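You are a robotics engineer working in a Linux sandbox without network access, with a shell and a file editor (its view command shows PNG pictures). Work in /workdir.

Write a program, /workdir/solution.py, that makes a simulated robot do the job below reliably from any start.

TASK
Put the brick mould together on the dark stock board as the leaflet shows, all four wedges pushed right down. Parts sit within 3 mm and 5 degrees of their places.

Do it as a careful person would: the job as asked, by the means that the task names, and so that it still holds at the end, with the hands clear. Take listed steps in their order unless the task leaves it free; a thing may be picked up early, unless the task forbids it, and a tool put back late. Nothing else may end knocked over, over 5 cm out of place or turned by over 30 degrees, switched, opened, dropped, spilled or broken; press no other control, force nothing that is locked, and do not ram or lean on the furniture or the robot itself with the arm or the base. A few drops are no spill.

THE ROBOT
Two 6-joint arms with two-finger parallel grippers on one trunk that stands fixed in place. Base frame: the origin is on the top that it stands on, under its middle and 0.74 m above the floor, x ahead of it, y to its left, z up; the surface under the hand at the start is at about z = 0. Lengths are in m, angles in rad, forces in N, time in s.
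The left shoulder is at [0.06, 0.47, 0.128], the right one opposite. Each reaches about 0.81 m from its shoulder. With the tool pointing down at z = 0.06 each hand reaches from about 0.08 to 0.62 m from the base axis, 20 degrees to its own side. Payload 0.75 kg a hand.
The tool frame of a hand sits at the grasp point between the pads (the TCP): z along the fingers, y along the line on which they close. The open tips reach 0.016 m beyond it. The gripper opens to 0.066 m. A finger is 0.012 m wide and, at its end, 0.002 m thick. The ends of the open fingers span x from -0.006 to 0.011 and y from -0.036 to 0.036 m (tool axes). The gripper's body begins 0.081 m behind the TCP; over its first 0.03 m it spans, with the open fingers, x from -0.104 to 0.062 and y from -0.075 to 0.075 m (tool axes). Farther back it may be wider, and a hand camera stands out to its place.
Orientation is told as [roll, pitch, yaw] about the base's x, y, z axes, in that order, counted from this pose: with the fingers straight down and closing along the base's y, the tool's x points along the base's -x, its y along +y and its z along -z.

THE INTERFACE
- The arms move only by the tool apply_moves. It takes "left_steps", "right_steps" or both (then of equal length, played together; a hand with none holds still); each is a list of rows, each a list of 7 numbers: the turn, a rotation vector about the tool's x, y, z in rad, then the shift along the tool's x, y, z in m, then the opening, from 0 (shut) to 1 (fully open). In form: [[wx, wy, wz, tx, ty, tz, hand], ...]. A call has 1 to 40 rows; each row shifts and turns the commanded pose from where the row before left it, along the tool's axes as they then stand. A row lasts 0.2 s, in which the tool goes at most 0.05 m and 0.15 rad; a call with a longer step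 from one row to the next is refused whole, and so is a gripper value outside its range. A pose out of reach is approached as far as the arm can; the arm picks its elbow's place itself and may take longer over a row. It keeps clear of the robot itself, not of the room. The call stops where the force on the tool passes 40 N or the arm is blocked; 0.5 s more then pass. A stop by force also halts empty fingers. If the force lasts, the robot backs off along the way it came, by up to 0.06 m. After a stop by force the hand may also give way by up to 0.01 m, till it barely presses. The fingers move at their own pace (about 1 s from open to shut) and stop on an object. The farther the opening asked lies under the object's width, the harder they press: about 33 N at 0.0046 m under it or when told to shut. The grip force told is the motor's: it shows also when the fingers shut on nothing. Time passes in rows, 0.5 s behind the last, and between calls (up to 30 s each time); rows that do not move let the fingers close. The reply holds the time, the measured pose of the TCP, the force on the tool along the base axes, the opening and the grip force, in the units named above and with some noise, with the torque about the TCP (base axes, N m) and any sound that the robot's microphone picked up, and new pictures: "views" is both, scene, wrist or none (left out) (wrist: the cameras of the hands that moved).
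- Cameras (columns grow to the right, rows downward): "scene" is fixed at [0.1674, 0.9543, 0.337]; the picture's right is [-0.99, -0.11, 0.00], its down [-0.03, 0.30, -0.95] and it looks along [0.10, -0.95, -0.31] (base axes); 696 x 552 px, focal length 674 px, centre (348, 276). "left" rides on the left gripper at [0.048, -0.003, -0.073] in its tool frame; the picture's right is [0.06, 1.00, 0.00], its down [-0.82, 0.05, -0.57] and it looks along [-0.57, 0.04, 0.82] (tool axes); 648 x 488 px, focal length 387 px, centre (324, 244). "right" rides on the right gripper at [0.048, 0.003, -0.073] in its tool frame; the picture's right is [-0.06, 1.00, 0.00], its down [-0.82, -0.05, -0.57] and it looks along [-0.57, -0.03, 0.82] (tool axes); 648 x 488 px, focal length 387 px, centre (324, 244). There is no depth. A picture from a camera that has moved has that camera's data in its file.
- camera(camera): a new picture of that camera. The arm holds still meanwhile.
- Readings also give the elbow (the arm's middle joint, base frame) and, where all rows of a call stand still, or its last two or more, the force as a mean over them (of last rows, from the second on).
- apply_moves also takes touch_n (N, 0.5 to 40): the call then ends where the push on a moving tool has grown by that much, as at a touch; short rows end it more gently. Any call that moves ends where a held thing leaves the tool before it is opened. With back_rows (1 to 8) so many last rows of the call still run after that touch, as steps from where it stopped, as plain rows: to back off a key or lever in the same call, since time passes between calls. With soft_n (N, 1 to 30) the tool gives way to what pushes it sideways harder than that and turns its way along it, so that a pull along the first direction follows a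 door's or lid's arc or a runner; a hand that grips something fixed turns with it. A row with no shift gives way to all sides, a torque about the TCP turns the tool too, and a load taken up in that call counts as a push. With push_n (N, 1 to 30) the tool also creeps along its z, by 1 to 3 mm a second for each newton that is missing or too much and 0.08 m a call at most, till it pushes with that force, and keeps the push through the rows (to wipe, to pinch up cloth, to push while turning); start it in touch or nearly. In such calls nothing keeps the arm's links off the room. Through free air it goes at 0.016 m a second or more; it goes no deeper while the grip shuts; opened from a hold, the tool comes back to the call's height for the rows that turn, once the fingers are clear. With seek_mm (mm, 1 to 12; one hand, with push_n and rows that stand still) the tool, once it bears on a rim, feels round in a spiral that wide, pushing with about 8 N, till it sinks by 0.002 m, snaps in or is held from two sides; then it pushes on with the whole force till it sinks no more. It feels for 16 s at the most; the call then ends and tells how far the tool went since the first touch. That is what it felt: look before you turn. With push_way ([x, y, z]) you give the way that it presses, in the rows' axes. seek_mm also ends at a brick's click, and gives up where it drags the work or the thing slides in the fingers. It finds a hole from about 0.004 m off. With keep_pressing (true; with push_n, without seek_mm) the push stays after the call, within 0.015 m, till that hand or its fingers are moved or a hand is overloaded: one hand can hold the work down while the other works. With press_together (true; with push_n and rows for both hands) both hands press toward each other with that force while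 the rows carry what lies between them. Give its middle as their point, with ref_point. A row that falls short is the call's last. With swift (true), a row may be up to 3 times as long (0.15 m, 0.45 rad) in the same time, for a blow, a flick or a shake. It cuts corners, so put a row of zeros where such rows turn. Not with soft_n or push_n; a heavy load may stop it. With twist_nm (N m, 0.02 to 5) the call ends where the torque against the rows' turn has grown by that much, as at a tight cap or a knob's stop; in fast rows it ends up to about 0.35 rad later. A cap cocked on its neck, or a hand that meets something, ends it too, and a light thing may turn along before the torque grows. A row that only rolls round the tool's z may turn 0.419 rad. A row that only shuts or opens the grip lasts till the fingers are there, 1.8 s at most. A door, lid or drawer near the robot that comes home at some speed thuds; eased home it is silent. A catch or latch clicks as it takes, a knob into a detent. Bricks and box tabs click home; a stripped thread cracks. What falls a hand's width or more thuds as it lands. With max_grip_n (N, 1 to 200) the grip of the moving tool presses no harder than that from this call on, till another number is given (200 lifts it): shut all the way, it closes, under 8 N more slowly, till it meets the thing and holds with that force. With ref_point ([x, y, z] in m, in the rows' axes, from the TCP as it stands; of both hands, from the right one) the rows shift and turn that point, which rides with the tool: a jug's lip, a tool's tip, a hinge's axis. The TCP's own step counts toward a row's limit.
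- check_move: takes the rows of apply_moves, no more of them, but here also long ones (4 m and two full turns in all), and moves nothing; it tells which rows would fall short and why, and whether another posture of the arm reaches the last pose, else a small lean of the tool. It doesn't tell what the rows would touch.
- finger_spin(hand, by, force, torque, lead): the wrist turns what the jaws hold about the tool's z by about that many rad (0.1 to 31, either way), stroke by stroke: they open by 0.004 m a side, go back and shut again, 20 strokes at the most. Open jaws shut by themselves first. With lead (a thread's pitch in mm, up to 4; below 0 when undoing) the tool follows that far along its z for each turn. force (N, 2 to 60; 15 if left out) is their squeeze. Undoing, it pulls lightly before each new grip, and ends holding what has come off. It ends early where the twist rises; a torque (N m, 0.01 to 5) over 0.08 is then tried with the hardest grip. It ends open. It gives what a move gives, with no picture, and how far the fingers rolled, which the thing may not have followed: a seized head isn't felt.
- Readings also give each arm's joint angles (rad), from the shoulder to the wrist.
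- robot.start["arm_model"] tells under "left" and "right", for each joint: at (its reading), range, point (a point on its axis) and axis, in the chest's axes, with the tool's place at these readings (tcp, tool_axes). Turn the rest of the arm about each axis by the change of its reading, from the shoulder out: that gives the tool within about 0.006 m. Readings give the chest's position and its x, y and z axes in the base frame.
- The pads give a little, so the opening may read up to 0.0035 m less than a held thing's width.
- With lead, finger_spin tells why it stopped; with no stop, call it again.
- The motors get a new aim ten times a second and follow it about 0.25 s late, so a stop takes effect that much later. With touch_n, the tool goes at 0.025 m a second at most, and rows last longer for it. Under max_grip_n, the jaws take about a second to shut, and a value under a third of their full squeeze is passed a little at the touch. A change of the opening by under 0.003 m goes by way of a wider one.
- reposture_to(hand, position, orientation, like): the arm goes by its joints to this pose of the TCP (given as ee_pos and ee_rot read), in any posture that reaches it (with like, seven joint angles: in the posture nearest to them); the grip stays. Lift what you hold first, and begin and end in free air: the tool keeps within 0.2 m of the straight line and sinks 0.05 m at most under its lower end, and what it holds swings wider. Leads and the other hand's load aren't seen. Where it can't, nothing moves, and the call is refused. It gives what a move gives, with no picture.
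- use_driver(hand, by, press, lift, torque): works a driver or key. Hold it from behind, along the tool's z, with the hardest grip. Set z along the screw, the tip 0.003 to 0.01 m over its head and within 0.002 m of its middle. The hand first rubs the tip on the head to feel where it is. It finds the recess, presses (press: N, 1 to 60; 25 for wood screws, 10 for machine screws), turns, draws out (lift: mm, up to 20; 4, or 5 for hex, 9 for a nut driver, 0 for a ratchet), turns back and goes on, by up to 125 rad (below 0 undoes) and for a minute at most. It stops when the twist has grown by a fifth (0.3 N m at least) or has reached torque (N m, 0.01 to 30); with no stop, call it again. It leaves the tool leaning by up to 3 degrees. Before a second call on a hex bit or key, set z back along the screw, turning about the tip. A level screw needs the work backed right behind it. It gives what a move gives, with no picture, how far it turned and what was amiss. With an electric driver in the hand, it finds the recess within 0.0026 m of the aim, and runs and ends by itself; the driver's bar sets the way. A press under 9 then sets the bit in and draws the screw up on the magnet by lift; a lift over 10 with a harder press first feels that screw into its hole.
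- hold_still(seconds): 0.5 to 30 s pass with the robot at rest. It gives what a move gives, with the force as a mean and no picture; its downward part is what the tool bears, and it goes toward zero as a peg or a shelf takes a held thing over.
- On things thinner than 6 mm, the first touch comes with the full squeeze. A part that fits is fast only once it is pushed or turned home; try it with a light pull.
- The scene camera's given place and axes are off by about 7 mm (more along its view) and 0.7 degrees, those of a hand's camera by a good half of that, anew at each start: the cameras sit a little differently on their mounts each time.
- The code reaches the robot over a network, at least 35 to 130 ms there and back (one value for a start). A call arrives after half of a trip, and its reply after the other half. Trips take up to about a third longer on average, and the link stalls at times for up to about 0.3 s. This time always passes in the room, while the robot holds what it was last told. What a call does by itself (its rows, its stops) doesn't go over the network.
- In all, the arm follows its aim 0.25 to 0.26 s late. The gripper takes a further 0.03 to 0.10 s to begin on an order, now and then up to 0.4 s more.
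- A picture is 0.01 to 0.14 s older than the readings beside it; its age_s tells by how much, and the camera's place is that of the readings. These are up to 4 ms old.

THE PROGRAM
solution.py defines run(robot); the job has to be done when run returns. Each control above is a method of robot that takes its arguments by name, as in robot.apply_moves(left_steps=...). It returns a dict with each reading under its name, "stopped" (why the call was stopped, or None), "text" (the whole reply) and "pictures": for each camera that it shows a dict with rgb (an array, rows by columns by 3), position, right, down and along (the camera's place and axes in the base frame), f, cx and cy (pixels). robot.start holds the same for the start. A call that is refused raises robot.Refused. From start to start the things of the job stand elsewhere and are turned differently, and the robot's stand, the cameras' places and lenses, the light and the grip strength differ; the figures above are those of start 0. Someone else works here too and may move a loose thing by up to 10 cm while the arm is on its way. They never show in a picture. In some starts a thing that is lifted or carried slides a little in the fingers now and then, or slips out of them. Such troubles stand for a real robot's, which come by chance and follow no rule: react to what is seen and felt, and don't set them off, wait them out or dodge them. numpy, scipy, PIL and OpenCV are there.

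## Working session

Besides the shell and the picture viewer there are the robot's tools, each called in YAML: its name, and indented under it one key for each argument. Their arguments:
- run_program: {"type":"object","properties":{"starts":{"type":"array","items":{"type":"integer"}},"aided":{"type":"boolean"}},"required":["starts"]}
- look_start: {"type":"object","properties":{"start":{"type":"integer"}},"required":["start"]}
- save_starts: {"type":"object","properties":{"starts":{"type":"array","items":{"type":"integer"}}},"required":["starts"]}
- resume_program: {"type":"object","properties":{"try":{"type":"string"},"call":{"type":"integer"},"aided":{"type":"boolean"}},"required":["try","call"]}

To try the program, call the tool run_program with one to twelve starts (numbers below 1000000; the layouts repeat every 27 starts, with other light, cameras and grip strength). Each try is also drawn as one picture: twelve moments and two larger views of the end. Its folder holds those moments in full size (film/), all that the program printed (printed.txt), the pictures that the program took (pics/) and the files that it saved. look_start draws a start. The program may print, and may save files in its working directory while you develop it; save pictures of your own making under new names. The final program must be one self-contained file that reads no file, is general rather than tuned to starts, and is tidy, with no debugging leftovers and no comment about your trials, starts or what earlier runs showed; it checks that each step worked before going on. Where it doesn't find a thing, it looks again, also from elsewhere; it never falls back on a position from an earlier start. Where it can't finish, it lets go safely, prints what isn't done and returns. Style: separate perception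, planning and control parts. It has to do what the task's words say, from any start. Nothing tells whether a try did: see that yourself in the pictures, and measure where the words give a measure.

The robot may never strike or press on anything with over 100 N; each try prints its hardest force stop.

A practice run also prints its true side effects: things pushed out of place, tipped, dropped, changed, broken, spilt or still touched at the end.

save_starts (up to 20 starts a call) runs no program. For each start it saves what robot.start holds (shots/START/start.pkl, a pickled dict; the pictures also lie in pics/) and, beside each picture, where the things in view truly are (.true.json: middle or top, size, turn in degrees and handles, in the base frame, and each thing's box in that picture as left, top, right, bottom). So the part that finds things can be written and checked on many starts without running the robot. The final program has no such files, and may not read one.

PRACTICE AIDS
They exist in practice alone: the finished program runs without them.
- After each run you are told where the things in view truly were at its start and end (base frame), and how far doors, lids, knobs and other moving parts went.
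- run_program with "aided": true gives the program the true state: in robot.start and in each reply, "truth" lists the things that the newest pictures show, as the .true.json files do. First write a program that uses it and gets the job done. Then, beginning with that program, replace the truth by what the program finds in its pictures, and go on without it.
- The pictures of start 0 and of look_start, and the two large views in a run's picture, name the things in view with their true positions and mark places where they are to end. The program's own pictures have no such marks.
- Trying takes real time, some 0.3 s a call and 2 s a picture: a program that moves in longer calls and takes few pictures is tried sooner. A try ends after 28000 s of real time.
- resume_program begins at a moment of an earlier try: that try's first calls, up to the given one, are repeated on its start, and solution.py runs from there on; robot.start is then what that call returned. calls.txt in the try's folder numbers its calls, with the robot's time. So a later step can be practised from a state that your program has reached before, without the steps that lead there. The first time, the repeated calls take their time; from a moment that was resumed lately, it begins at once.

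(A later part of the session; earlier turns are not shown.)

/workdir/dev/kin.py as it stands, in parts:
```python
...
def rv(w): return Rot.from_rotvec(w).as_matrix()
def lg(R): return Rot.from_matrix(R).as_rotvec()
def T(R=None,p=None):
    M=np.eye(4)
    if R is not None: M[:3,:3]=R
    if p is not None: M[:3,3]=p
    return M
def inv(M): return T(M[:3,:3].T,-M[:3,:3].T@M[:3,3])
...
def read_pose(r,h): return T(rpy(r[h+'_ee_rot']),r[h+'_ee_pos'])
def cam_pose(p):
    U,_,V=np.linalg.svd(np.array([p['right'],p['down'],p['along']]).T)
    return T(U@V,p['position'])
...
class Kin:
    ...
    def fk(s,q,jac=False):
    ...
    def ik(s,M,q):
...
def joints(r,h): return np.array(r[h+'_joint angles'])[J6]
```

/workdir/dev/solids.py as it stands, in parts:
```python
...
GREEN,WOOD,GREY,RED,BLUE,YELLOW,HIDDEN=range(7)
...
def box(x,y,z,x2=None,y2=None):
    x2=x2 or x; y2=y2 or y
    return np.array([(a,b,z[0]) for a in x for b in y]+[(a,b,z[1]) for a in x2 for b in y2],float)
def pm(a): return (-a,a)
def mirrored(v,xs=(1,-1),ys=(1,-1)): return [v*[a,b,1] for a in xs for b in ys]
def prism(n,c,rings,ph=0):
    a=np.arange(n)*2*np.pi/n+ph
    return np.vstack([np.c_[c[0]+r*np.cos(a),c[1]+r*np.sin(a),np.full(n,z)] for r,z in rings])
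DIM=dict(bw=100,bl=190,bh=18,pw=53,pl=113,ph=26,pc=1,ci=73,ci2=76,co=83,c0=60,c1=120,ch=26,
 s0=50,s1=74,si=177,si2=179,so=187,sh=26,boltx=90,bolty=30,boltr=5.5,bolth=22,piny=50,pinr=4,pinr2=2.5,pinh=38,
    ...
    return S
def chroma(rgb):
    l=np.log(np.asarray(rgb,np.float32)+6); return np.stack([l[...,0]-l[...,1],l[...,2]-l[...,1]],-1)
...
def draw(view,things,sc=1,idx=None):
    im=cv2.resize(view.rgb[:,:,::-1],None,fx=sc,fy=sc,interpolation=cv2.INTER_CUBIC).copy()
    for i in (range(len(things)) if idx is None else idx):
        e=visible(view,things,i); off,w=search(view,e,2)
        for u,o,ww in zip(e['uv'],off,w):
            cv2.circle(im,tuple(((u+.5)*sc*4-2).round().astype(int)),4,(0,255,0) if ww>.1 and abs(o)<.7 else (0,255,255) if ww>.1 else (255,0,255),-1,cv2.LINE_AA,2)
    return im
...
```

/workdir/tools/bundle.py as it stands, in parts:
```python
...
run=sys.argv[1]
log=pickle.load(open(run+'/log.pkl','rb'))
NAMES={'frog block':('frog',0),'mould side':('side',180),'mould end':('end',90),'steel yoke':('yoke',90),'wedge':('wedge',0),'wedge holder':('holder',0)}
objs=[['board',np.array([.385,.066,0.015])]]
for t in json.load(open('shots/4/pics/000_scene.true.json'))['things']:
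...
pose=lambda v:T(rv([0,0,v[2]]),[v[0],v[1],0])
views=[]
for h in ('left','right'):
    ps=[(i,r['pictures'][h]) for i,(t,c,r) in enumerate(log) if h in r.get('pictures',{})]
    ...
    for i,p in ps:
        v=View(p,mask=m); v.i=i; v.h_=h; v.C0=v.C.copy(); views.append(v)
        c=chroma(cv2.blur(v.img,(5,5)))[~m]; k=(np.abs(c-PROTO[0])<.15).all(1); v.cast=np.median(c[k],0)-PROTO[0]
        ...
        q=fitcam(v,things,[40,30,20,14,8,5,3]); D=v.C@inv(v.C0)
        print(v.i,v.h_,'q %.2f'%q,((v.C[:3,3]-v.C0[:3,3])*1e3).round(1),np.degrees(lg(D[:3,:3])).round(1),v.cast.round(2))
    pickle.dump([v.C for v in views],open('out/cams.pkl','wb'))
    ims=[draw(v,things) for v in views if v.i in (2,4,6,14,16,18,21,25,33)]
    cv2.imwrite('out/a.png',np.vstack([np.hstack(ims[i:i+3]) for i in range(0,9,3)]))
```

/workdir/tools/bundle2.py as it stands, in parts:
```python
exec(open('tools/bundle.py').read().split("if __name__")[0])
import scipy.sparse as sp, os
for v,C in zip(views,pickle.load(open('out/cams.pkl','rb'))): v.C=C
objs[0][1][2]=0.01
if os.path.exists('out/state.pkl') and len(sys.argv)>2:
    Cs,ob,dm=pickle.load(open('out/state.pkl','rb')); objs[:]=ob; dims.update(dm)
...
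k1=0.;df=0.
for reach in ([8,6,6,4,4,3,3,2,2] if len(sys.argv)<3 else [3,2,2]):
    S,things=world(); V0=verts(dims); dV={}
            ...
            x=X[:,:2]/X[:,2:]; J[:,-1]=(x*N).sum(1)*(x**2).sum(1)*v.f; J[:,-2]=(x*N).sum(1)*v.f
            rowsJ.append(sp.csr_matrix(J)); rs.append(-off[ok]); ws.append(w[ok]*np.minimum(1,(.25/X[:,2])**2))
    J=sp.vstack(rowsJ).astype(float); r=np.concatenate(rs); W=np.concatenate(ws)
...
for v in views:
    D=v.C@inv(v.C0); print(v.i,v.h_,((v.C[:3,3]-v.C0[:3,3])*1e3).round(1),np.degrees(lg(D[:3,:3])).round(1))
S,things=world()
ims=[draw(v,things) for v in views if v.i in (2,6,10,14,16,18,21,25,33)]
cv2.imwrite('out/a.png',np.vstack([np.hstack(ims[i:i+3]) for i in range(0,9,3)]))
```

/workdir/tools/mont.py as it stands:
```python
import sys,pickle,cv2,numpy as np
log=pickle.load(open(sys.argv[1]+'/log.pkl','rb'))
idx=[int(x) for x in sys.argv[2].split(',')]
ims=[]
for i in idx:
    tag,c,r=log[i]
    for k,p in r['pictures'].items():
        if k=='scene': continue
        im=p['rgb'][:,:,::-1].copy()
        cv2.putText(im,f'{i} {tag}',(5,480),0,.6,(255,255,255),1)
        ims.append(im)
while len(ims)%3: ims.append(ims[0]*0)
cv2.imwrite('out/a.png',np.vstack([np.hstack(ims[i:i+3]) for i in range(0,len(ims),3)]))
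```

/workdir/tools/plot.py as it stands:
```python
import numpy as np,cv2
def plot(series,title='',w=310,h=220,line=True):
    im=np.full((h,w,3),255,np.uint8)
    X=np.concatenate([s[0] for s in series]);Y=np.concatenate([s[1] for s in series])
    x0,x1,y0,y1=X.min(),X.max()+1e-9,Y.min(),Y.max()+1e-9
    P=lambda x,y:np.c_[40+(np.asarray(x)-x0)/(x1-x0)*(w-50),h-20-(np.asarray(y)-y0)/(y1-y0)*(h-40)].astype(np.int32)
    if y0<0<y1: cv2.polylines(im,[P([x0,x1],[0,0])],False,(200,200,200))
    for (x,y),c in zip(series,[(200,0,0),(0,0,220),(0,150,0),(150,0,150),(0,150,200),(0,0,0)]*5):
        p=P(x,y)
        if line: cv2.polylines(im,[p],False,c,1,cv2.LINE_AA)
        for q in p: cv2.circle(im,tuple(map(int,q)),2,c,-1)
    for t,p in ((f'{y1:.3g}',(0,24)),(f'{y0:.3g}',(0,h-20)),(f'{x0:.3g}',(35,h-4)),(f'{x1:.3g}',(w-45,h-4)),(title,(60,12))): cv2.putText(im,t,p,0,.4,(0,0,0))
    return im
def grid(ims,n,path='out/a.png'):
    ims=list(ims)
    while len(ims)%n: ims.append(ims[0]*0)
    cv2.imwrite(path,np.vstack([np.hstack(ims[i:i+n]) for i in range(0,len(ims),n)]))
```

View /workdir/out/a.png

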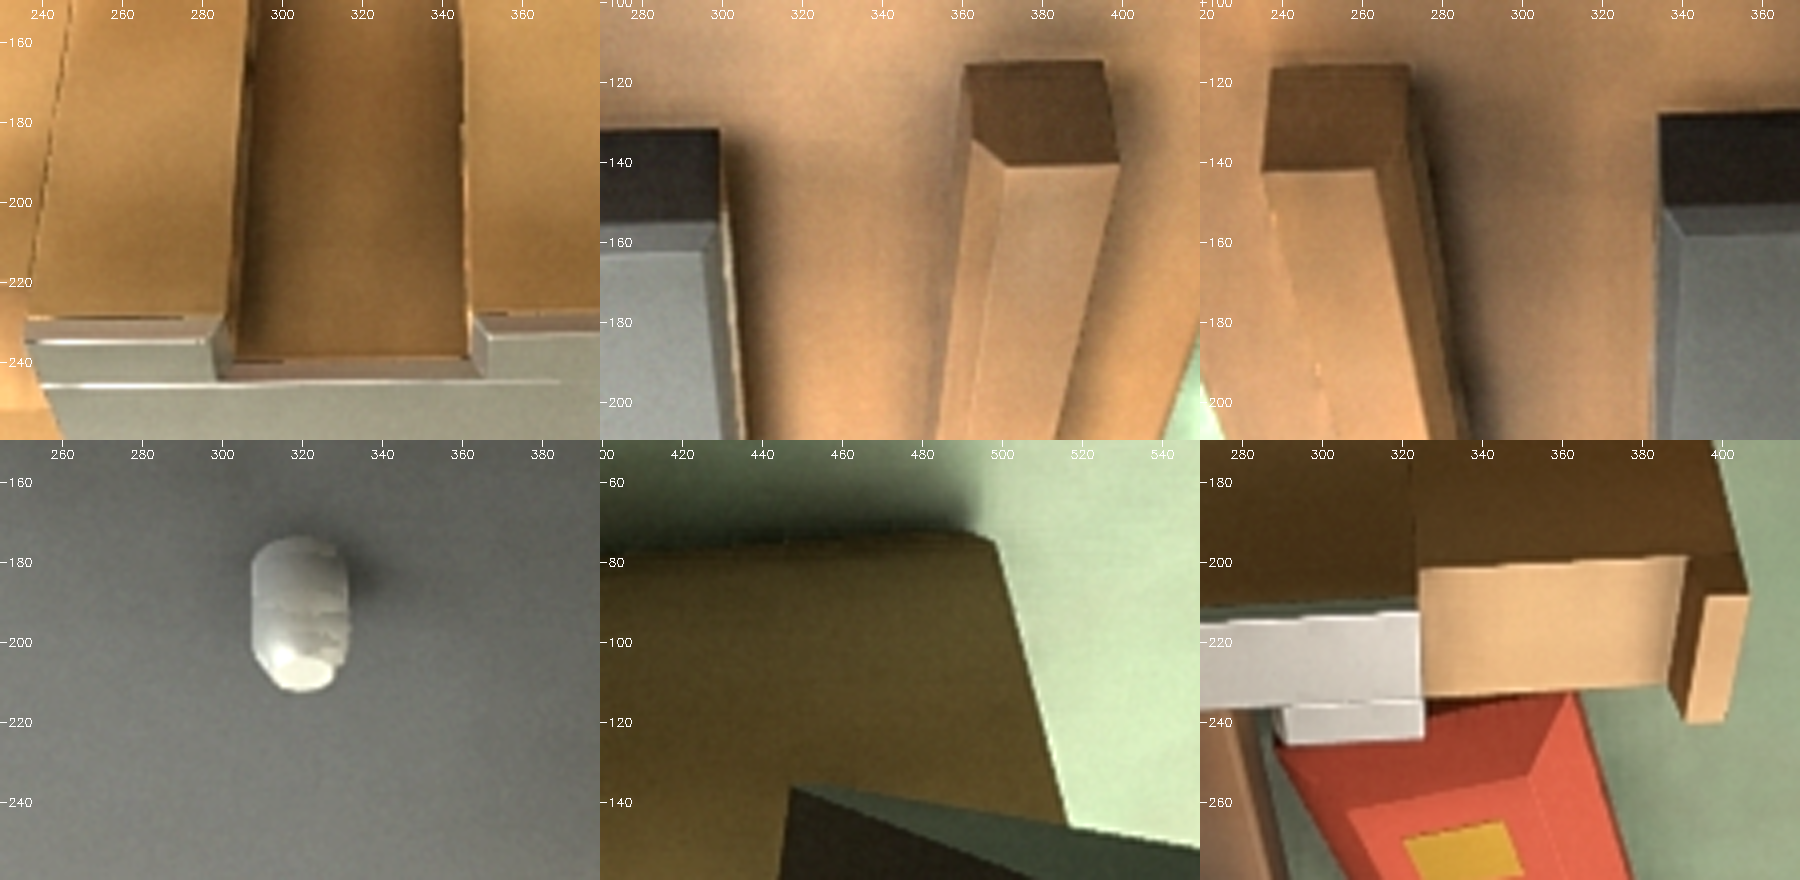

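```bash
cd /workdir; python3 - <<'E'
s=open('dev/solids.py').read()
a=s.index('DIM=dict'); b=s.index('def chroma')
s=s[:a]+'''def loft(*levels):
    return np.array([(a,b,z) for z,x,y in levels for a in x for b in y],float)
DIM=dict(bw=100,bl=190,bh=20,bc=1,pw=54,pl=114,ph=30,pc=1.5,pcz=1.5,ci=73.5,cc=2.5,ccz=2.5,co=83.5,c0=60,c1=120,ch=27.5,
 s0=51.5,s1=75.5,si=176,sc=2.5,scz=2.5,so=186,sh=30.5,boltx=90,bolty=30,boltr=5.6,bolth=24.5,piny=50,pinr=4,pinr2=2.5,pinh=42,
 sl=175,st=9,sH=82,gb=3,g0=114.3,g1=131.7,gc=1.3,gc1=1.3,n0=146.3,n1=171,nz=77,liph=82,cap=1.5,
 el=60,et=8,eH=82,ec=2,ecy=2,ecz=2,ecap=1.5,
 yl=91.5,yw=11.5,yi=86,yz0=31.5,yz1=36.5,yr=40,yH=43,h0=73.2,h1=85.5,hw=6.2,
 fl=80,fw=26,fz=11,fH=20,fl2=70,fw2=16,sq=9.2,sqx=50,
 wh=10,wh2=8.2,wz0=42.3,wz1=60,wH=62,wsx=5.6,wsy=5.6,wkx=5.5,wky=5.5,wtx=2.8,wty=2.8,wk=25,
 hl=49.5,hw_=22,hH=48,hx=23,hh=7)
def build(d):
    d=type('D',(),d); S={}
    S['board']=[(box(pm(d.bw),pm(d.bl),(0,d.bh)),WOOD),
      (loft((d.bh,pm(d.pw),pm(d.pl)),(d.ph-d.pcz,pm(d.pw),pm(d.pl)),(d.ph,pm(d.pw-d.pc),pm(d.pl-d.pc))),GREY)]
    y=(d.c0,d.c1)
    S['board']+=[(v,WOOD) for v in mirrored(loft((d.bh,(d.ci,d.co),y),(d.ch-d.ccz,(d.ci,d.co),y),(d.ch,(d.ci+d.cc,d.co),y)))]
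    x=(d.s0,d.s1)
    S['board']+=[(v,WOOD) for v in mirrored(loft((d.bh,x,(d.si,d.so)),(d.sh-d.scz,x,(d.si,d.so)),(d.sh,x,(d.si+d.sc,d.so))))]
    S['board']+=[(v,GREY) for v in mirrored(prism(6,(d.boltx,d.bolty),[(d.boltr,d.bh),(d.boltr,d.bolth)]))]
    S['board']+=[(v,HIDDEN) for v in mirrored(prism(6,(0,d.piny),[(d.pinr,d.ph),(d.pinr2,d.pinh)]),xs=(1,))]
    z=d.sH-d.cap; side=[]
    for zz,m in (((0,z),WOOD),((z,d.sH),GREY)):
        c=0 if m==WOOD else 1
        side+=[(box(pm(d.n0),(-d.st,d.gb),zz),m),(box(pm(d.g0),(d.gb,d.st),zz,pm(d.g0-c*d.gc)),m)]
        side+=[(v,m) for v in mirrored(box((d.g1,d.n0),(d.gb,d.st),zz,(d.g1+c*d.gc1,d.n0)),ys=(1,))]
    side+=[(v,WOOD) for v in mirrored(box((d.n0,d.sl),pm(d.st),(0,d.nz)),ys=(1,))]
    side+=[(v,WOOD) for v in mirrored(box((d.n1,d.sl),pm(d.st),(d.nz,d.liph)),ys=(1,))]
    S['side']=side
    S['end']=[(loft((0,pm(d.el-d.ec),pm(d.et-d.ecy)),(d.ecz,pm(d.el),pm(d.et)),(d.eH-d.ecap,pm(d.el),pm(d.et))),WOOD),(box(pm(d.el),pm(d.et),(d.eH-d.ecap,d.eH)),GREY)]
    zz=(d.yz0,d.yz1)
    y=[box(pm(d.h0),pm(d.yw),zz),box(pm(d.yr),pm(d.yw),(d.yz1,d.yH))]+mirrored(box((d.h0,d.h1),(d.hw,d.yw),zz))
    y+=mirrored(box((d.h1,d.yl),pm(d.yw),zz),ys=(1,))+mirrored(box((d.yi,d.yl),pm(d.yw),(0,d.yz0)),ys=(1,))
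    S['yoke']=[(v,BLUE) for v in y]
    S['frog']=[(np.vstack([box(pm(d.fl),pm(d.fw),(0,d.fz)),box(pm(d.fl2),pm(d.fw2),(0,d.fH))[4:]]),RED)]
    S['frog']+=[(v,YELLOW) for v in mirrored(box((d.sqx-d.sq,d.sqx+d.sq),pm(d.sq),(d.fH-1,d.fH+.05)),ys=(1,))]
    S['wedge']=[(np.vstack([box(pm(d.wh),pm(d.wh),(d.wz0,d.wz1)),box(pm(d.wh2),pm(d.wh2),(0,d.wH))[4:]]),YELLOW),
       (box(pm(d.wtx),pm(d.wty),(0,d.wk),pm(d.wkx),pm(d.wky)),WOOD),(box(pm(d.wkx),pm(d.wky),(d.wk,d.wz0),pm(d.wsx),pm(d.wsy)),WOOD)]
    S['holder']=[(box(pm(d.hl),pm(d.hw_),(0,d.hH)),WOOD)]
    return S
'''+s[b:]
open('dev/solids.py','w').write(s)
s=open('tools/bundle.py').read()
s=s.replace("log=pickle.load(open(run+'/log.pkl','rb'))","log=pickle.load(open('runs/005_start4/log.pkl','rb'))+pickle.load(open('runs/007_start4/log.pkl','rb'))\nlog=[l if l[0]!='finger' else ('',None,{}) for l in log]").replace("[.385,.066,0.015]","[.380,.070,0.]")
s=s.replace("ims=[draw(v,things) for v in views if v.i in (2,4,6,14,16,18,21,25,33)]","ims=[draw(v,things) for v in views[:9]]").replace("print(v.i,v.h_,'q","if q<.3: print(v.i,v.h_,'q")
s=s.replace("v.C0=v.C.copy();","v.C0=v.C.copy(); v.C=nudge0(v.C,h);").replace("views=[]","views=[]\ndef nudge0(C,h): return T(rv(np.radians([-.5,-1.5,-3.7] if h=='left' else [-.5,2.8,0]))@C[:3,:3],C[:3,3])")
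open('tools/bundle.py','w').write(s)
s=open('tools/bundle2.py').read()
s=s.replace("objs[0][1][2]=0.01\n","").replace(" cap'"," bc'").replace("[8,6,6,4,4,3,3,2,2]","[5,4,3,2,2,1.5,1.5,1.5]").replace("(2,6,10,14,16,18,21,25,33)","(60,63,69,72,75,78,101,104,110)").replace("    D=v.C@inv(v.C0); print","    if 0: print").replace("np.minimum(1,(.25/X[:,2])**2)","np.minimum(2,(.17/X[:,2])**2)")
s+="\npickle.dump([(v.h_,log[v.i][0],log[v.i][1],{k:x for k,x in log[v.i][2].items() if k!='pictures'},v.C) for v in views],open('out/poses4.pkl','wb'))\n"
open('tools/bundle2.py','w').write(s)
E
export OMP_NUM_THREADS=1 OPENBLAS_NUM_THREADS=1; python3 tools/bundle.py x; time python3 tools/bundle2.py x
```

```text
66 left q 0.30 [-1.2  1.4 -2.8] [-0.8 -3.3 -2.9] [0.1  0.02]
69 left q 0.13 [-2.8 -2.2 -1.6] [-0.1  0.3 -1.7] [0.09 0.01]
75 left q 0.13 [-2.6  2.9 -3.1] [ 1.2  1.1 -0.5] [0.09 0.03]
5 55340 med 0.296 df,k1 [-0.0009 -0.0012]
4 60101 med 0.291 df,k1 [-0.001  -0.0009]
3 58307 med 0.275 df,k1 [-0.0007 -0.0007]
2 58812 med 0.251 df,k1 [-0.0007 -0.0005]
2 58870 med 0.249 df,k1 [-0.0007 -0.0005]
1.5 58000 med 0.235 df,k1 [-0.0008 -0.0005]
1.5 58081 med 0.232 df,k1 [-0.0008 -0.0005]
1.5 58140 med 0.231 df,k1 [-0.0008 -0.0005]
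bw=99.34(0.05), bl=189.40(0.07), bh=19.79(0.07), pw=53.93(0.03), pl=113.91(0.05), ph=31.48(0.07), pc=1.22(0.02), pcz=1.96(0.07), ci=73.30(0.04), cc=2.18(0.04), ccz=2.96(0.08), co=84.08(0.04), c0=60.10(0.07), c1=120.02(0.06), ch=30.57(0.07), s0=51.58(0.07), s1=75.55(0.10), si=175.93(0.08), sc=2.09(0.09), scz=2.99(0.16), so=186.19(0.08), sh=30.57(0.11), boltx=90.26(0.06), bolty=30.06(0.05), boltr=5.75(0.04), bolth=24.46(0.11), gb=3.05(0.06), g0=114.67(0.07), g1=131.61(0.07), gc=1.00(0.15), gc1=1.30(0.17), n0=146.03(0.07), n1=171.20(0.07), nz=76.97(0.07), liph=81.97(0.11), cap=1.55(0.04), ec=2.00(1.00), ecy=2.03(1.00), ecz=1.48(0.12), ecap=1.33(0.09), yi=85.97(0.12), yz0=31.09(0.10), yz1=36.37(0.09), yr=40.11(0.12), h0=73.49(0.18), h1=85.62(0.17), hw=6.30(0.11), fz=11.04(0.09), fl2=69.96(0.09), fw2=16.12(0.05), sq=9.18(0.04), sqx=49.99(0.07), wh2=8.22(0.07), wz0=42.23(0.08), wz1=60.00(0.09), wsx=5.70(0.24), wsy=5.98(0.23), wkx=5.52(0.12), wky=5.69(0.12), wtx=2.75(0.13), wty=2.90(0.13), wk=24.77(0.69)
['board', array([ 3.80235409e-01,  7.01539351e-02, -3.14978533e-04])]
real	1m4.910s
user	1m1.310s
sys	0m3.503s
```

View /workdir/out/a.png

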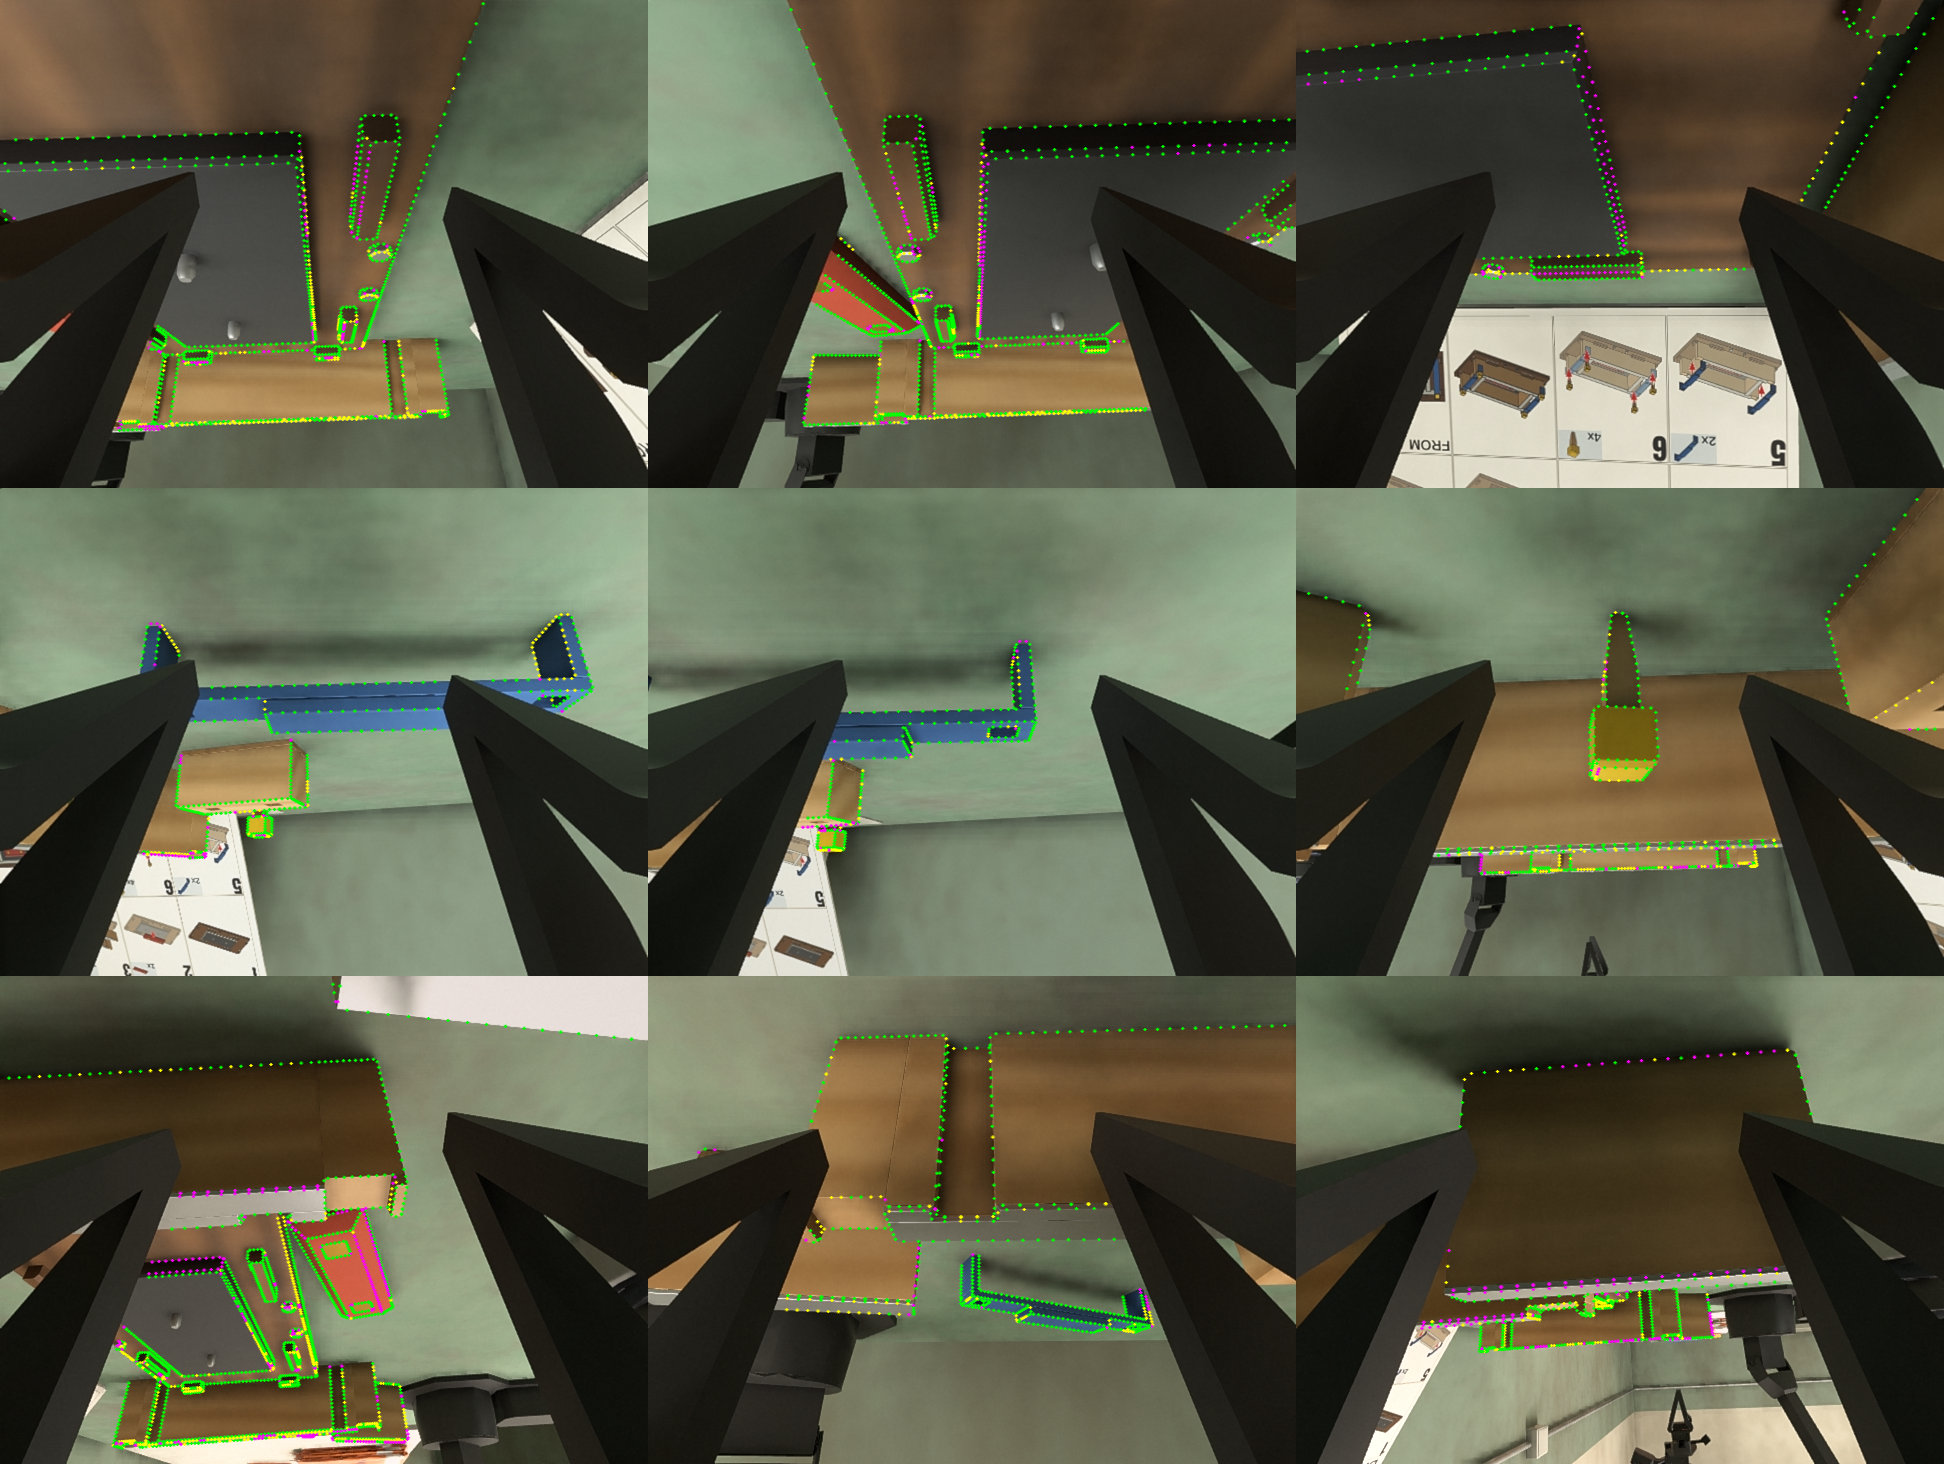

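```bash
cd /workdir; cat > tools/an3.py <<'E'
import sys,pickle,numpy as np
sys.path.insert(0,'dev')
from kin import *
from scipy.optimize import least_squares
np.set_printoptions(precision=1,suppress=True,linewidth=200)
D=pickle.load(open('out/poses4.pkl','rb')); st=pickle.load(open('shots/4/start.pkl','rb'))
for h in ('left','right'):
    K=Kin(st,h); d=[x for x in D if x[0]==h]
    X0=inv(read_pose(st,h))@cam_pose(st['pictures'][h])
    Q=np.array([K.ik(read_pose(x[3],h),joints(x[3],h)) for x in d]); C=[x[4] for x in d]
    def grav(q):
        G,J,A,P=K.fk(q,True); pts=[(P[1]+P[2])/2,(P[2]+P[4])/2,P[5]]; ms=[1.,.8,.9]; first=[1,2,4]
        return np.array([sum(A[j]@np.cross(p-P[j],[0,0,-9.8*m]) for p,m,f in zip(pts,ms,first) if j<=f) for j in range(6)])
    TQ=np.array([grav(q) for q in Q])
    def res(x,mode):
        out=[]
        for q,c,t in zip(Q,C,TQ):
            dq=x[:6]+(x[12:18]*t if mode>0 else 0)+(x[18:24]*(q-Q.mean(0)) if mode>1 else 0)
            G=K.fk(q+dq)@X0@T(rv(x[9:12]),x[6:9])
            if mode>2: G=T(rv(x[27:30]),x[24:27])@G
            out.append(np.r_[(c[:3,3]-G[:3,3])*1e3,lg(c[:3,:3]@G[:3,:3].T)*1e3])
        return np.array(out)
    for mode in range(4):
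        s=least_squares(lambda x:np.r_[(res(x,mode)*[1,1,1,.3,.3,.3]).ravel(),x*10],np.zeros(30),loss='soft_l1')
        r=res(s.x,mode); print(h,mode,'mad',np.median(np.abs(r),0)*1.48,'x',s.x[:12+6*mode]*1e3)
        if mode==1: r1=r
    if h=='left':
        for x,a,q in zip(d,r1,Q):
            qc=K.ik(x[2][1],q) if x[2] else q
            print(x[1],a,(qc-q)*1e3)
E
python3 tools/an3.py
```

```text
left 0 mad [0.3 0.6 0.4 1.6 1.7 1.1] x [ 10.   -7.4   9.3  -7.8 -26.8 -27.9   0.   -4.7  -4.4  -5.6 -14.8  23.2]
left 1 mad [0.4 0.5 0.3 1.9 1.7 1.1] x [ 10.2 -11.3   3.4  -7.9 -25.5 -27.7   0.1  -4.8  -4.2  -6.5 -14.6  23.1  -0.    0.6   1.5  13.9   9.    0. ]
left 2 mad [0.4 0.5 0.3 1.8 1.6 0.9] x [  9.6  -4.5  -0.5  -8.9 -24.  -27.9   0.1  -4.9  -3.7  -6.6 -14.6  23.3  -0.   -0.8   2.4  -9.    6.9   0.    3.4   9.2  -0.2 -15.2  -1.6  -0. ]
left 3 mad [0.3 0.2 0.3 1.1 1.4 0.7] x [  3.6 -10.2  -3.4 -13.7 -19.5 -30.    0.5  -4.9  -3.   -6.5 -15.5  25.2  -0.    0.1  -0.4  -1.1  -1.2   0.    1.    0.3   1.2   0.6  -0.1   0.1  -6.6  -0.2  -0.3   2.4  11.8  -0.5]
start [-0.7  0.3  0.  -0.8 -2.6  2.7] [0. 0. 0. 0. 0. 0.]
board [-0.3  1.3  0.4 -3.7 -1.2  2.6] [  2.2  16.8 -16.9   3.7   7.2   2.7]
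board [ 0.3  0.6  0.3 -1.6 -0.4  1.7] [ -4.8 -22.3   1.3   0.9  -0.2  -3.7]
board [-0.2  1.   0.  -1.  -2.1  1.3] [-1.8 10.6 -6.5 -3.5  2.3 -5.2]
board [-1.   1.5 -0.3 -1.5 -2.3  2.2] [-1.3 10.  -3.6 -2.9  0.6 -1.9]
boardc [-0.2  0.1 -0.2  1.7  0.9 -0.1] [  1.9 -24.3   7.3 -10.5  -3.   10.3]
boardc [-0.1  1.1 -0.2 -0.8  2.4 -1.2] [  1.2 -20.4   3.1  -2.7  -0.    9.9]
boardc [-0.4  1.  -1.   1.5 -1.2  1.5] [-0.4 12.3 -8.1 -7.7 -4.5 -5.3]
boardc [ 0.7  2.3 -0.2 -1.5  6.4 -1.6] [  1.1 -14.9   7.7  -6.5  -4.    8.9]
boardc [-0.6 -0.9 -0.8 -1.  -3.1 -0.2] [  4.2 -22.9  11.3  -7.2  -4.5  -1.1]
boardc [-0.2  0.6  0.4 -3.6  2.   0.3] [ -0.6 -22.1  11.2   2.   -8.    6.8]
boardc [-0.3 -0.1 -0.2 -4.5 -2.8 -0.5] [ 1.3 11.5 -5.2 -0.3  2.  -5.3]
boardc [-0.6  0.7 -0.3 -4.9 -2.5 -1.2] [  0.7 -11.5   8.   -1.3  -3.2   6.1]
sidetip [-0.1 -0.   0.8 -1.7  4.4 -0.7] [ -9.6 -10.    3.6  -0.6  10.1 -11.4]
sidetip [-0.7 -1.5  0.5  0.5  0.5 -0.1] [-1.2 -5.9  0.1 -0.8  6.5 -9. ]
sidetip [-0.9 -0.8 -0.2  2.5  0.4  3.1] [ -4.5  16.3 -14.7   6.2  12.9  -3.7]
sidetip [-0.7 -0.3 -0.5  0.5  4.6  0.1] [ -2.4 -12.6   2.8   3.4   3.3   0.6]
yoke [-2.2  0.1  3.2 19.7 10.   1.2] [  1.1   6.8 -15.9 -16.8   7.6   2. ]
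yoke [-2.9  0.7  4.  20.1  6.2 -0.2] [  6.7   2.7  -8.8 -19.3  -0.1  12.2]
yoke [ 0.2  6.   3.4 -9.1 20.  -6.1] [ 15.6   9.4 -10.6 -21.5  10.4  21.8]
wedge [-1.8  0.4 -0.5  0.3  0.4  1.7] [  4.    8.6 -10.6 -14.5   7.9  13.9]
wedge [-0.2  0.2 -0.   2.8 -0.6 -1.5] [  3.4 -11.1  -1.1 -16.4   2.7  19.8]
wedge [ 0.3  0.4  0.3  4.5  1.1 -2. ] [  3.3  17.8 -16.2  -9.   17.6   9.5]
start [-0.7  0.3  0.  -0.8 -2.6  2.7] [0. 0. 0. 0. 0. 0.]
to [ 0.1 -0.  -0.1  0.5  1.4  0.6] [-2.6 13.3  3.2 -1.8 -3.2 -6.2]
j [ 0.2  0.1 -0.  -0.4  0.6 -0.2] [ 1.3 15.2 -1.8 -3.   0.9  2. ]
j [ 0.2 -0.1 -0.1 -0.9  0.2  0.2] [ 2.2 16.5 -6.7 -2.   5.   5.9]
j [ 0.2 -0.2 -0.1  0.1  1.8 -0.2] [-0.6 12.8 -9.2 -0.5  4.7  3.8]
j [-0.1 -0.1 -0.1 -1.3 -0.9  0.5] [-0.3  9.9 -3.4 -0.8 -2.  -1.9]
j [ 0.1 -0.2 -0.2 -1.1  0.9 -0.4] [ 1.   9.4 -2.9  0.7 -0.6  0.1]
j [ 0.1 -0.  -0.2 -1.2  0.3  0.4] [-0.6 11.1 -4.7  0.9 -0.6  0.4]
j [ 0.1 -0.1 -0.1 -1.1  1.5  0. ] [ 1.5  9.7 -3.2  2.4  0.7  3.2]
j [ 0.  -0.4 -0.1 -0.6  0.3 -1.4] [ 1.3 12.5 -7.3  2.4  2.   4. ]
j [-0.2 -0.4 -0.2  0.5  0.4  0.4] [ 0.6 12.2 -3.9 -5.7 -0.4  0.9]
j [-0.2 -0.2 -0.2 -0.5  0.7  0.3] [ 3.1 11.2 -4.6 -4.1 -0.1  5. ]
j [-0.  -0.3 -0.1  0.1  0.2  0.2] [ 2.4  9.3 -2.6 -4.1 -0.2  6.1]
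j [-0.  -0.6 -0.  -0.8  1.5 -0. ] [ 1.1 11.2 -6.  -1.5  1.7  4.3]
j [-0.2 -0.3  0.  -1.  -0.5 -0.4] [-0.5 -1.2  7.6 -7.  -5.4 -0.3]
j [ 0.1 -0.1 -0.1 -1.3  1.1  0.3] [ -3.2  -9.8   9.4  -3.  -10.6  -5.8]
j [-0.1 -0.3 -0.  -0.   0.8  0.1] [  0.  -19.1   2.6  -7.9  -2.2   4. ]
j [-0.1 -0.4 -0.   0.1  0.8  1.3] [ -1.3 -22.2   4.5  -6.4  -5.    0.3]
j [ 0.1 -0.1 -0.   0.7  0.9  0. ] [ -1.1 -25.2   9.   -6.3 -10.3  -3.7]
j [ 0.1 -0.2 -0.2  1.4  1.1  0.2] [  1.7 -19.6   0.4  -4.6  -1.7   5.6]
j [-0.1  0.  -0.   1.   0.1 -0.3] [ -2.1 -23.3   6.8  -6.4  -8.1  -2. ]
j [-0.1 -0.1 -0.3  0.6 -1.   0.7] [  0.  -25.9  10.6  -8.2 -12.7  -1.7]
cleat [-0.2 -0.8 -1.  -2.5 -0.8 -1.4] [ 1.7 12.5  5.3 -8.5 -8.7  6.8]
cleat [-0.3 -1.8 -0.4 -3.8  1.  -1. ] [  4.1  16.1   6.   -5.5 -10.1   6.9]
pin [-0.3 -1.7 -0.4 -3.5 -2.2 -0.7] [ 3.5 18.6  2.8 -4.7 -9.1  4.2]
stop [ 0.8 -0.8 -0.1  1.9 -3.9 -1.9] [ 3.2 17.8  1.7 -7.9  0.2  9.8]
yoke [-2.9  1.2  2.6  9.3  7.2  4.9] [  8.6   8.4  -5.4 -18.2 -15.5  18.3]
yoke [-2.2  3.3  0.9  7.4  4.8 -1.4] [ -1.4  -0.9   0.4 -13.4 -13.4   4.4]
wedge [-2.1  0.2 -1.2 -3.7  1.4 -0.5] [  2.3   6.4   2.3 -11.8  -8.    6.2]
wedge [ 0.5  1.5 -0.6  7.5 -3.8  3.2] [  1.3  13.4   3.5 -22.8  -7.5  14.5]
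sidetip [-1.2 -2.6  2.1 -2.5  0.1 -1.5] [ -4.4  21.2   4.8   4.4 -13.4  -3.9]
right 0 mad [0.8 1.1 0.8 2.3 2.5 0.7] x [-23.9   0.5 -11.8  37.1  38.7 -14.1   2.7   4.9   3.5   2.8  10.8  -9.7]
right 1 mad [1.2 1.4 0.4 3.6 1.8 1.1] x [-24.    5.7 -16.   37.7  39.7 -14.2   2.6   5.2   3.5   1.8  10.1 -10.3  -0.   -0.6   1.   -8.8  18.5   0. ]
right 2 mad [1.3 1.2 0.6 4.  1.4 1.4] x [-23.4   2.2  -4.8  37.9  35.9 -14.    2.6   5.7   2.6   1.8   9.8 -10.3   0.    0.1  -1.3 -10.6  13.   -0.   -4.1  -9.8  -5.2   0.6  -5.    0.3]
right 3 mad [0.6 0.4 0.5 1.5 1.4 1. ] x [ -3.5 -43.9  -1.7  31.   37.5  -4.3   3.1   4.9   3.6   1.3   3.2  -3.2  -0.    6.1  -2.7   3.4  12.   -0.   -2.4 -33.8   4.2   4.8   7.3   0.6   5.1  -3.4   0.   -2.9  13.   -1.3]
```

```bash
cd /workdir; cat > tools/an4.py <<'E'
import sys,pickle,numpy as np
sys.path.insert(0,'dev')
from kin import *
from plot import *
np.set_printoptions(precision=1,suppress=True,linewidth=200)
log=pickle.load(open('runs/006_start4/log.pkl','rb'))
K={h:Kin(log[0][2],h) for h in ('left','right')}
pr=None
for i,(tag,c,r) in enumerate(log[1:30],1):
    h,M,g=c; R=read_pose(r,h); q=joints(r,h); qc=K[h].ik(M,q)
    print(tag,(R[:3,3]-M[:3,3])*1e3,lg(R[:3,:3]@M[:3,:3].T)*1e3,'dq',(qc-K[h].ik(R,q))*1e3,'step',(q-pr)*1e3 if pr is not None else '',r.get(h+'_mean force'),r[h+'_moment'],r['t']); pr=q
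E
python3 tools/an4.py; python3 tools/mont.py runs/007_start4 52,54,56,58,60,62
```

```text
to [-1.2 -1.2  7.1] [-8.3 -6.9  4. ] dq [-3.2 11.2  8.2 -1.9 -8.7 -6.9] step  [0.77, -0.91, 3.31] [0.14, 0.13, 0.01] 2.2
j [-1.3 -1.1  6.7] [-7.8 -6.   4. ] dq [-3.  10.8  7.3 -2.1 -8.5 -6.7] step [0. 0. 2. 0. 0. 0.] [0.24, -0.39, 3.22] [0.17, 0.14, 0.02] 3.6
j [-0.1  0.1  5.1] [-12.7  -7.2   2.6] dq [ 2.4 12.6 -0.7 -4.9  1.7  0.7] step [ 6.  7. 19. 12.  0.  1.] [-1.36, 1.53, 1.15] [-0.13, -0.24, -0.02] 5.0
j [ 0.5 -0.8  6.4] [-14.4 -18.2  -0. ] dq [-1.3 16.5 -1.   1.1  7.7 -1.3] step [14.  7.  7.  5.  5. 13.] [0.54, -0.09, 2.09] [-0.06, -0.13, 0.02] 6.4
j [ 1.2 -1.5  5.7] [-19.5 -14.9  -1.1] dq [ 1.4 13.8  0.7 -4.5  9.5  3.7] step [ 7. 12. 10. 14.  7.  3.] [0.42, -0.11, 2.03] [-0.15, -0.21, -0.01] 7.8
j [ 1.8 -1.3  6.1] [-15.1 -17.9  -5.1] dq [-0.2 12.9  4.   1.4  6.3  4.9] step [12. 12.  6.  5. 13. 11.] [0.2, 0.05, 2.08] [-0.03, -0.17, -0.02] 9.2
j [ 1.1 -1.   5.8] [-15.3 -12.5   1.9] dq [ 1.4 12.8  2.8 -2.9  4.   0.4] step [0. 2. 3. 6. 5. 5.] [-0.97, 0.6, 1.86] [-0.11, -0.17, 0.01] 10.6
j [ 0.7 -1.4  5.2] [-14.4 -11.1  -0.4] dq [ 0.2 11.3  2.6 -3.   3.9  1.5] step [2. 4. 4. 5. 3. 0.] [-0.54, 1.27, 1.17] [-0.12, -0.08, 0.02] 12.0
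j [-2.1 -0.1 -3.4] [2.3 8.6 3.3] dq [-1.4 -2.9 -8.1 -4.5  3.2 -3.6] step [-13.   0.  -6. -14. -14.  -9.] [-1.8, 1.25, -0.85] [0.12, 0.17, 0.0] 13.4
j [-1.9  0.7 -7.2] [11.4 19.   0.7] dq [  0.1 -13.4  -6.2  -4.   -2.1   0.2] step [-10.   0. -10. -11.  -5. -14.] [-1.06, 1.21, -2.51] [0.11, 0.18, -0.03] 14.9
j [ -2.8   0.3 -11.8] [18.5 27.1  2.2] dq [ -1.9 -21.8 -10.1  -3.9  -0.7  -3.4] step [ -9.   0.  -7. -10. -10.  -5.] [0.76, -0.89, -3.07] [0.1, 0.17, 0.01] 16.3
j [ -1.7  -0.6 -11.9] [18.4 27.6  4. ] dq [ -1.9 -25.9  -3.6  -3.9  -3.3  -5.2] step [ -9.  -7. -16. -11.  -7.  -7.] [2.06, -2.08, -2.76] [0.08, 0.16, 0.01] 17.7
j [ -1.7  -0.8 -12.1] [16.9 28.7 -0.4] dq [ -1.5 -25.7  -4.2  -5.4  -3.   -0.3] step [-10. -11.  -9.  -8. -13. -16.] [2.16, -2.15, -2.34] [0.11, 0.19, 0.02] 19.1
j [ -1.6  -0.5 -13.7] [21.4 32.2  1.4] dq [ -1.6 -29.1  -3.9  -3.6  -5.5  -2.5] step [-11.  -7. -10. -12.  -6.  -8.] [1.21, -1.34, -2.9] [0.13, 0.19, 0.01] 20.5
j [ -1.6   0.4 -13.4] [21.6 33.4  2.3] dq [  0.  -26.8  -5.6  -3.8  -7.3  -1.6] step [-12. -12. -10.  -9.  -7.  -9.] [0.88, -0.78, -3.33] [0.15, 0.13, 0.03] 21.9
j [ -1.7  -0.8 -11.9] [14.5 24.8  5. ] dq [ -2.6 -20.2  -9.8  -3.1   1.2  -7.4] step [ -7. -16.  -6. -11. -20.  -5.] [3.13, -2.71, -1.79] [0.1, 0.22, 0.02] 23.3
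j [ -0.9  -0.5 -11.8] [13.9 26.5  5.3] dq [ -0.1 -22.   -6.7  -4.7  -1.   -5. ] step [-5.  0. -5.  0.  0. -6.] [-0.28, -0.34, -4.2] [-0.15, -0.08, -0.01] 24.7
j [ -0.9  -0.2 -12.3] [13.9 29.  -2.5] dq [  1.7 -22.7  -7.1  -7.3  -1.5   5. ] step [ -4.  -2.  -2.   0.   0. -12.] [3.03, -2.68, -1.47] [0.14, 0.13, 0.02] 26.1
j [ 2.5 -0.2 -2.8] [-1.1  2.5 -4.1] dq [ 4.6 -8.9  3.1 -3.2  4.7  9. ] step [13.  0.  6. 11.  6.  9.] [4.78, -3.6, 0.84] [-0.09, -0.17, -0.03] 27.6
j [ 1.9 -0.   1. ] [-10.   -4.2   1.9] dq [ 5.3  1.6  0.9 -5.4  7.1  4. ] step [ 8.  0. 12. 12.  8. 17.] [3.14, -2.54, 1.44] [-0.09, -0.21, 0.0] 29.0
j [ 0.9 -0.2  6.2] [-10.3 -14.5   0.5] dq [ 0.3 11.8  3.8  1.4  2.2 -0.4] step [16.  0.  7.  2. 14. 14.] [1.03, -0.55, 2.21] [-0.14, -0.16, 0.0] 30.4
j [ 1.6 -0.2  6.6] [-14.4 -13.8  -0.1] dq [ 3.1 12.1  5.1 -2.2  2.6  3.5] step [ 7.  9.  8. 14. 11.  5.] [-0.24, -0.16, 1.71] [-0.08, -0.19, 0.0] 31.8
j [ 2.4 -0.2  6.9] [-16.7 -18.7  -4.5] dq [ 3.6 14.2  3.4 -0.4  7.4  8.3] step [ 9.  7. 13.  8.  3.  7.] [0.57, -0.03, 2.09] [-0.09, -0.17, -0.03] 33.2
j [ 0.2 -1.2  5.2] [-11.4  -8.5   3.1] dq [-0.4  9.4  4.6 -3.2 -0.1 -2.9] step [14. 18.  7. 14. 19. 20.] [-1.33, 0.9, 0.66] [-0.05, -0.16, 0.01] 34.6
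j [ 2.4 -1.2  5.2] [-15.5 -15.9   1.6] dq [ 2.2 10.   4.4 -0.9  7.8  1. ] step [ 7.  8. 10.  7.  2.  7.] [0.07, -0.08, 1.8] [-0.11, -0.22, -0.01] 36.0
j [ -3.1   0.9 -12. ] [19.1 30.6 -3. ] dq [ -0.7 -21.1 -11.   -5.2  -3.6   3.3] step [-26.   0. -14. -24. -19. -32.] [-0.2, 0.01, -3.16] [0.06, 0.13, 0.0] 37.4
j [-1.5  1.5 -8.7] [ 6.4 17.3 -1.4] dq [  3.5  -9.6 -15.8  -6.4   8.2   6. ] step [ 5.  0. -7. -9.  0.  7.] [-1.05, 1.28, -3.45] [-0.05, 0.04, -0.01] 38.8
j [-1.   0.8 -2.1] [-2.2  7.8  1. ] dq [ 3.   0.3 -7.4 -6.8  2.8  3.2] step [ 10.   0. -17. -10.  16.  11.] [-3.89, 3.91, -3.55] [-0.18, -0.18, -0.05] 40.2
j [-0.8  1.6  2. ] [-8.5  0.7 -0.8] dq [ 4.8 10.2 -7.6 -6.6  2.7  6.6] step [  9.   0.  -9. -11.   8.  10.] [-5.72, 5.73, -2.79] [-0.23, -0.14, -0.02] 41.6
```

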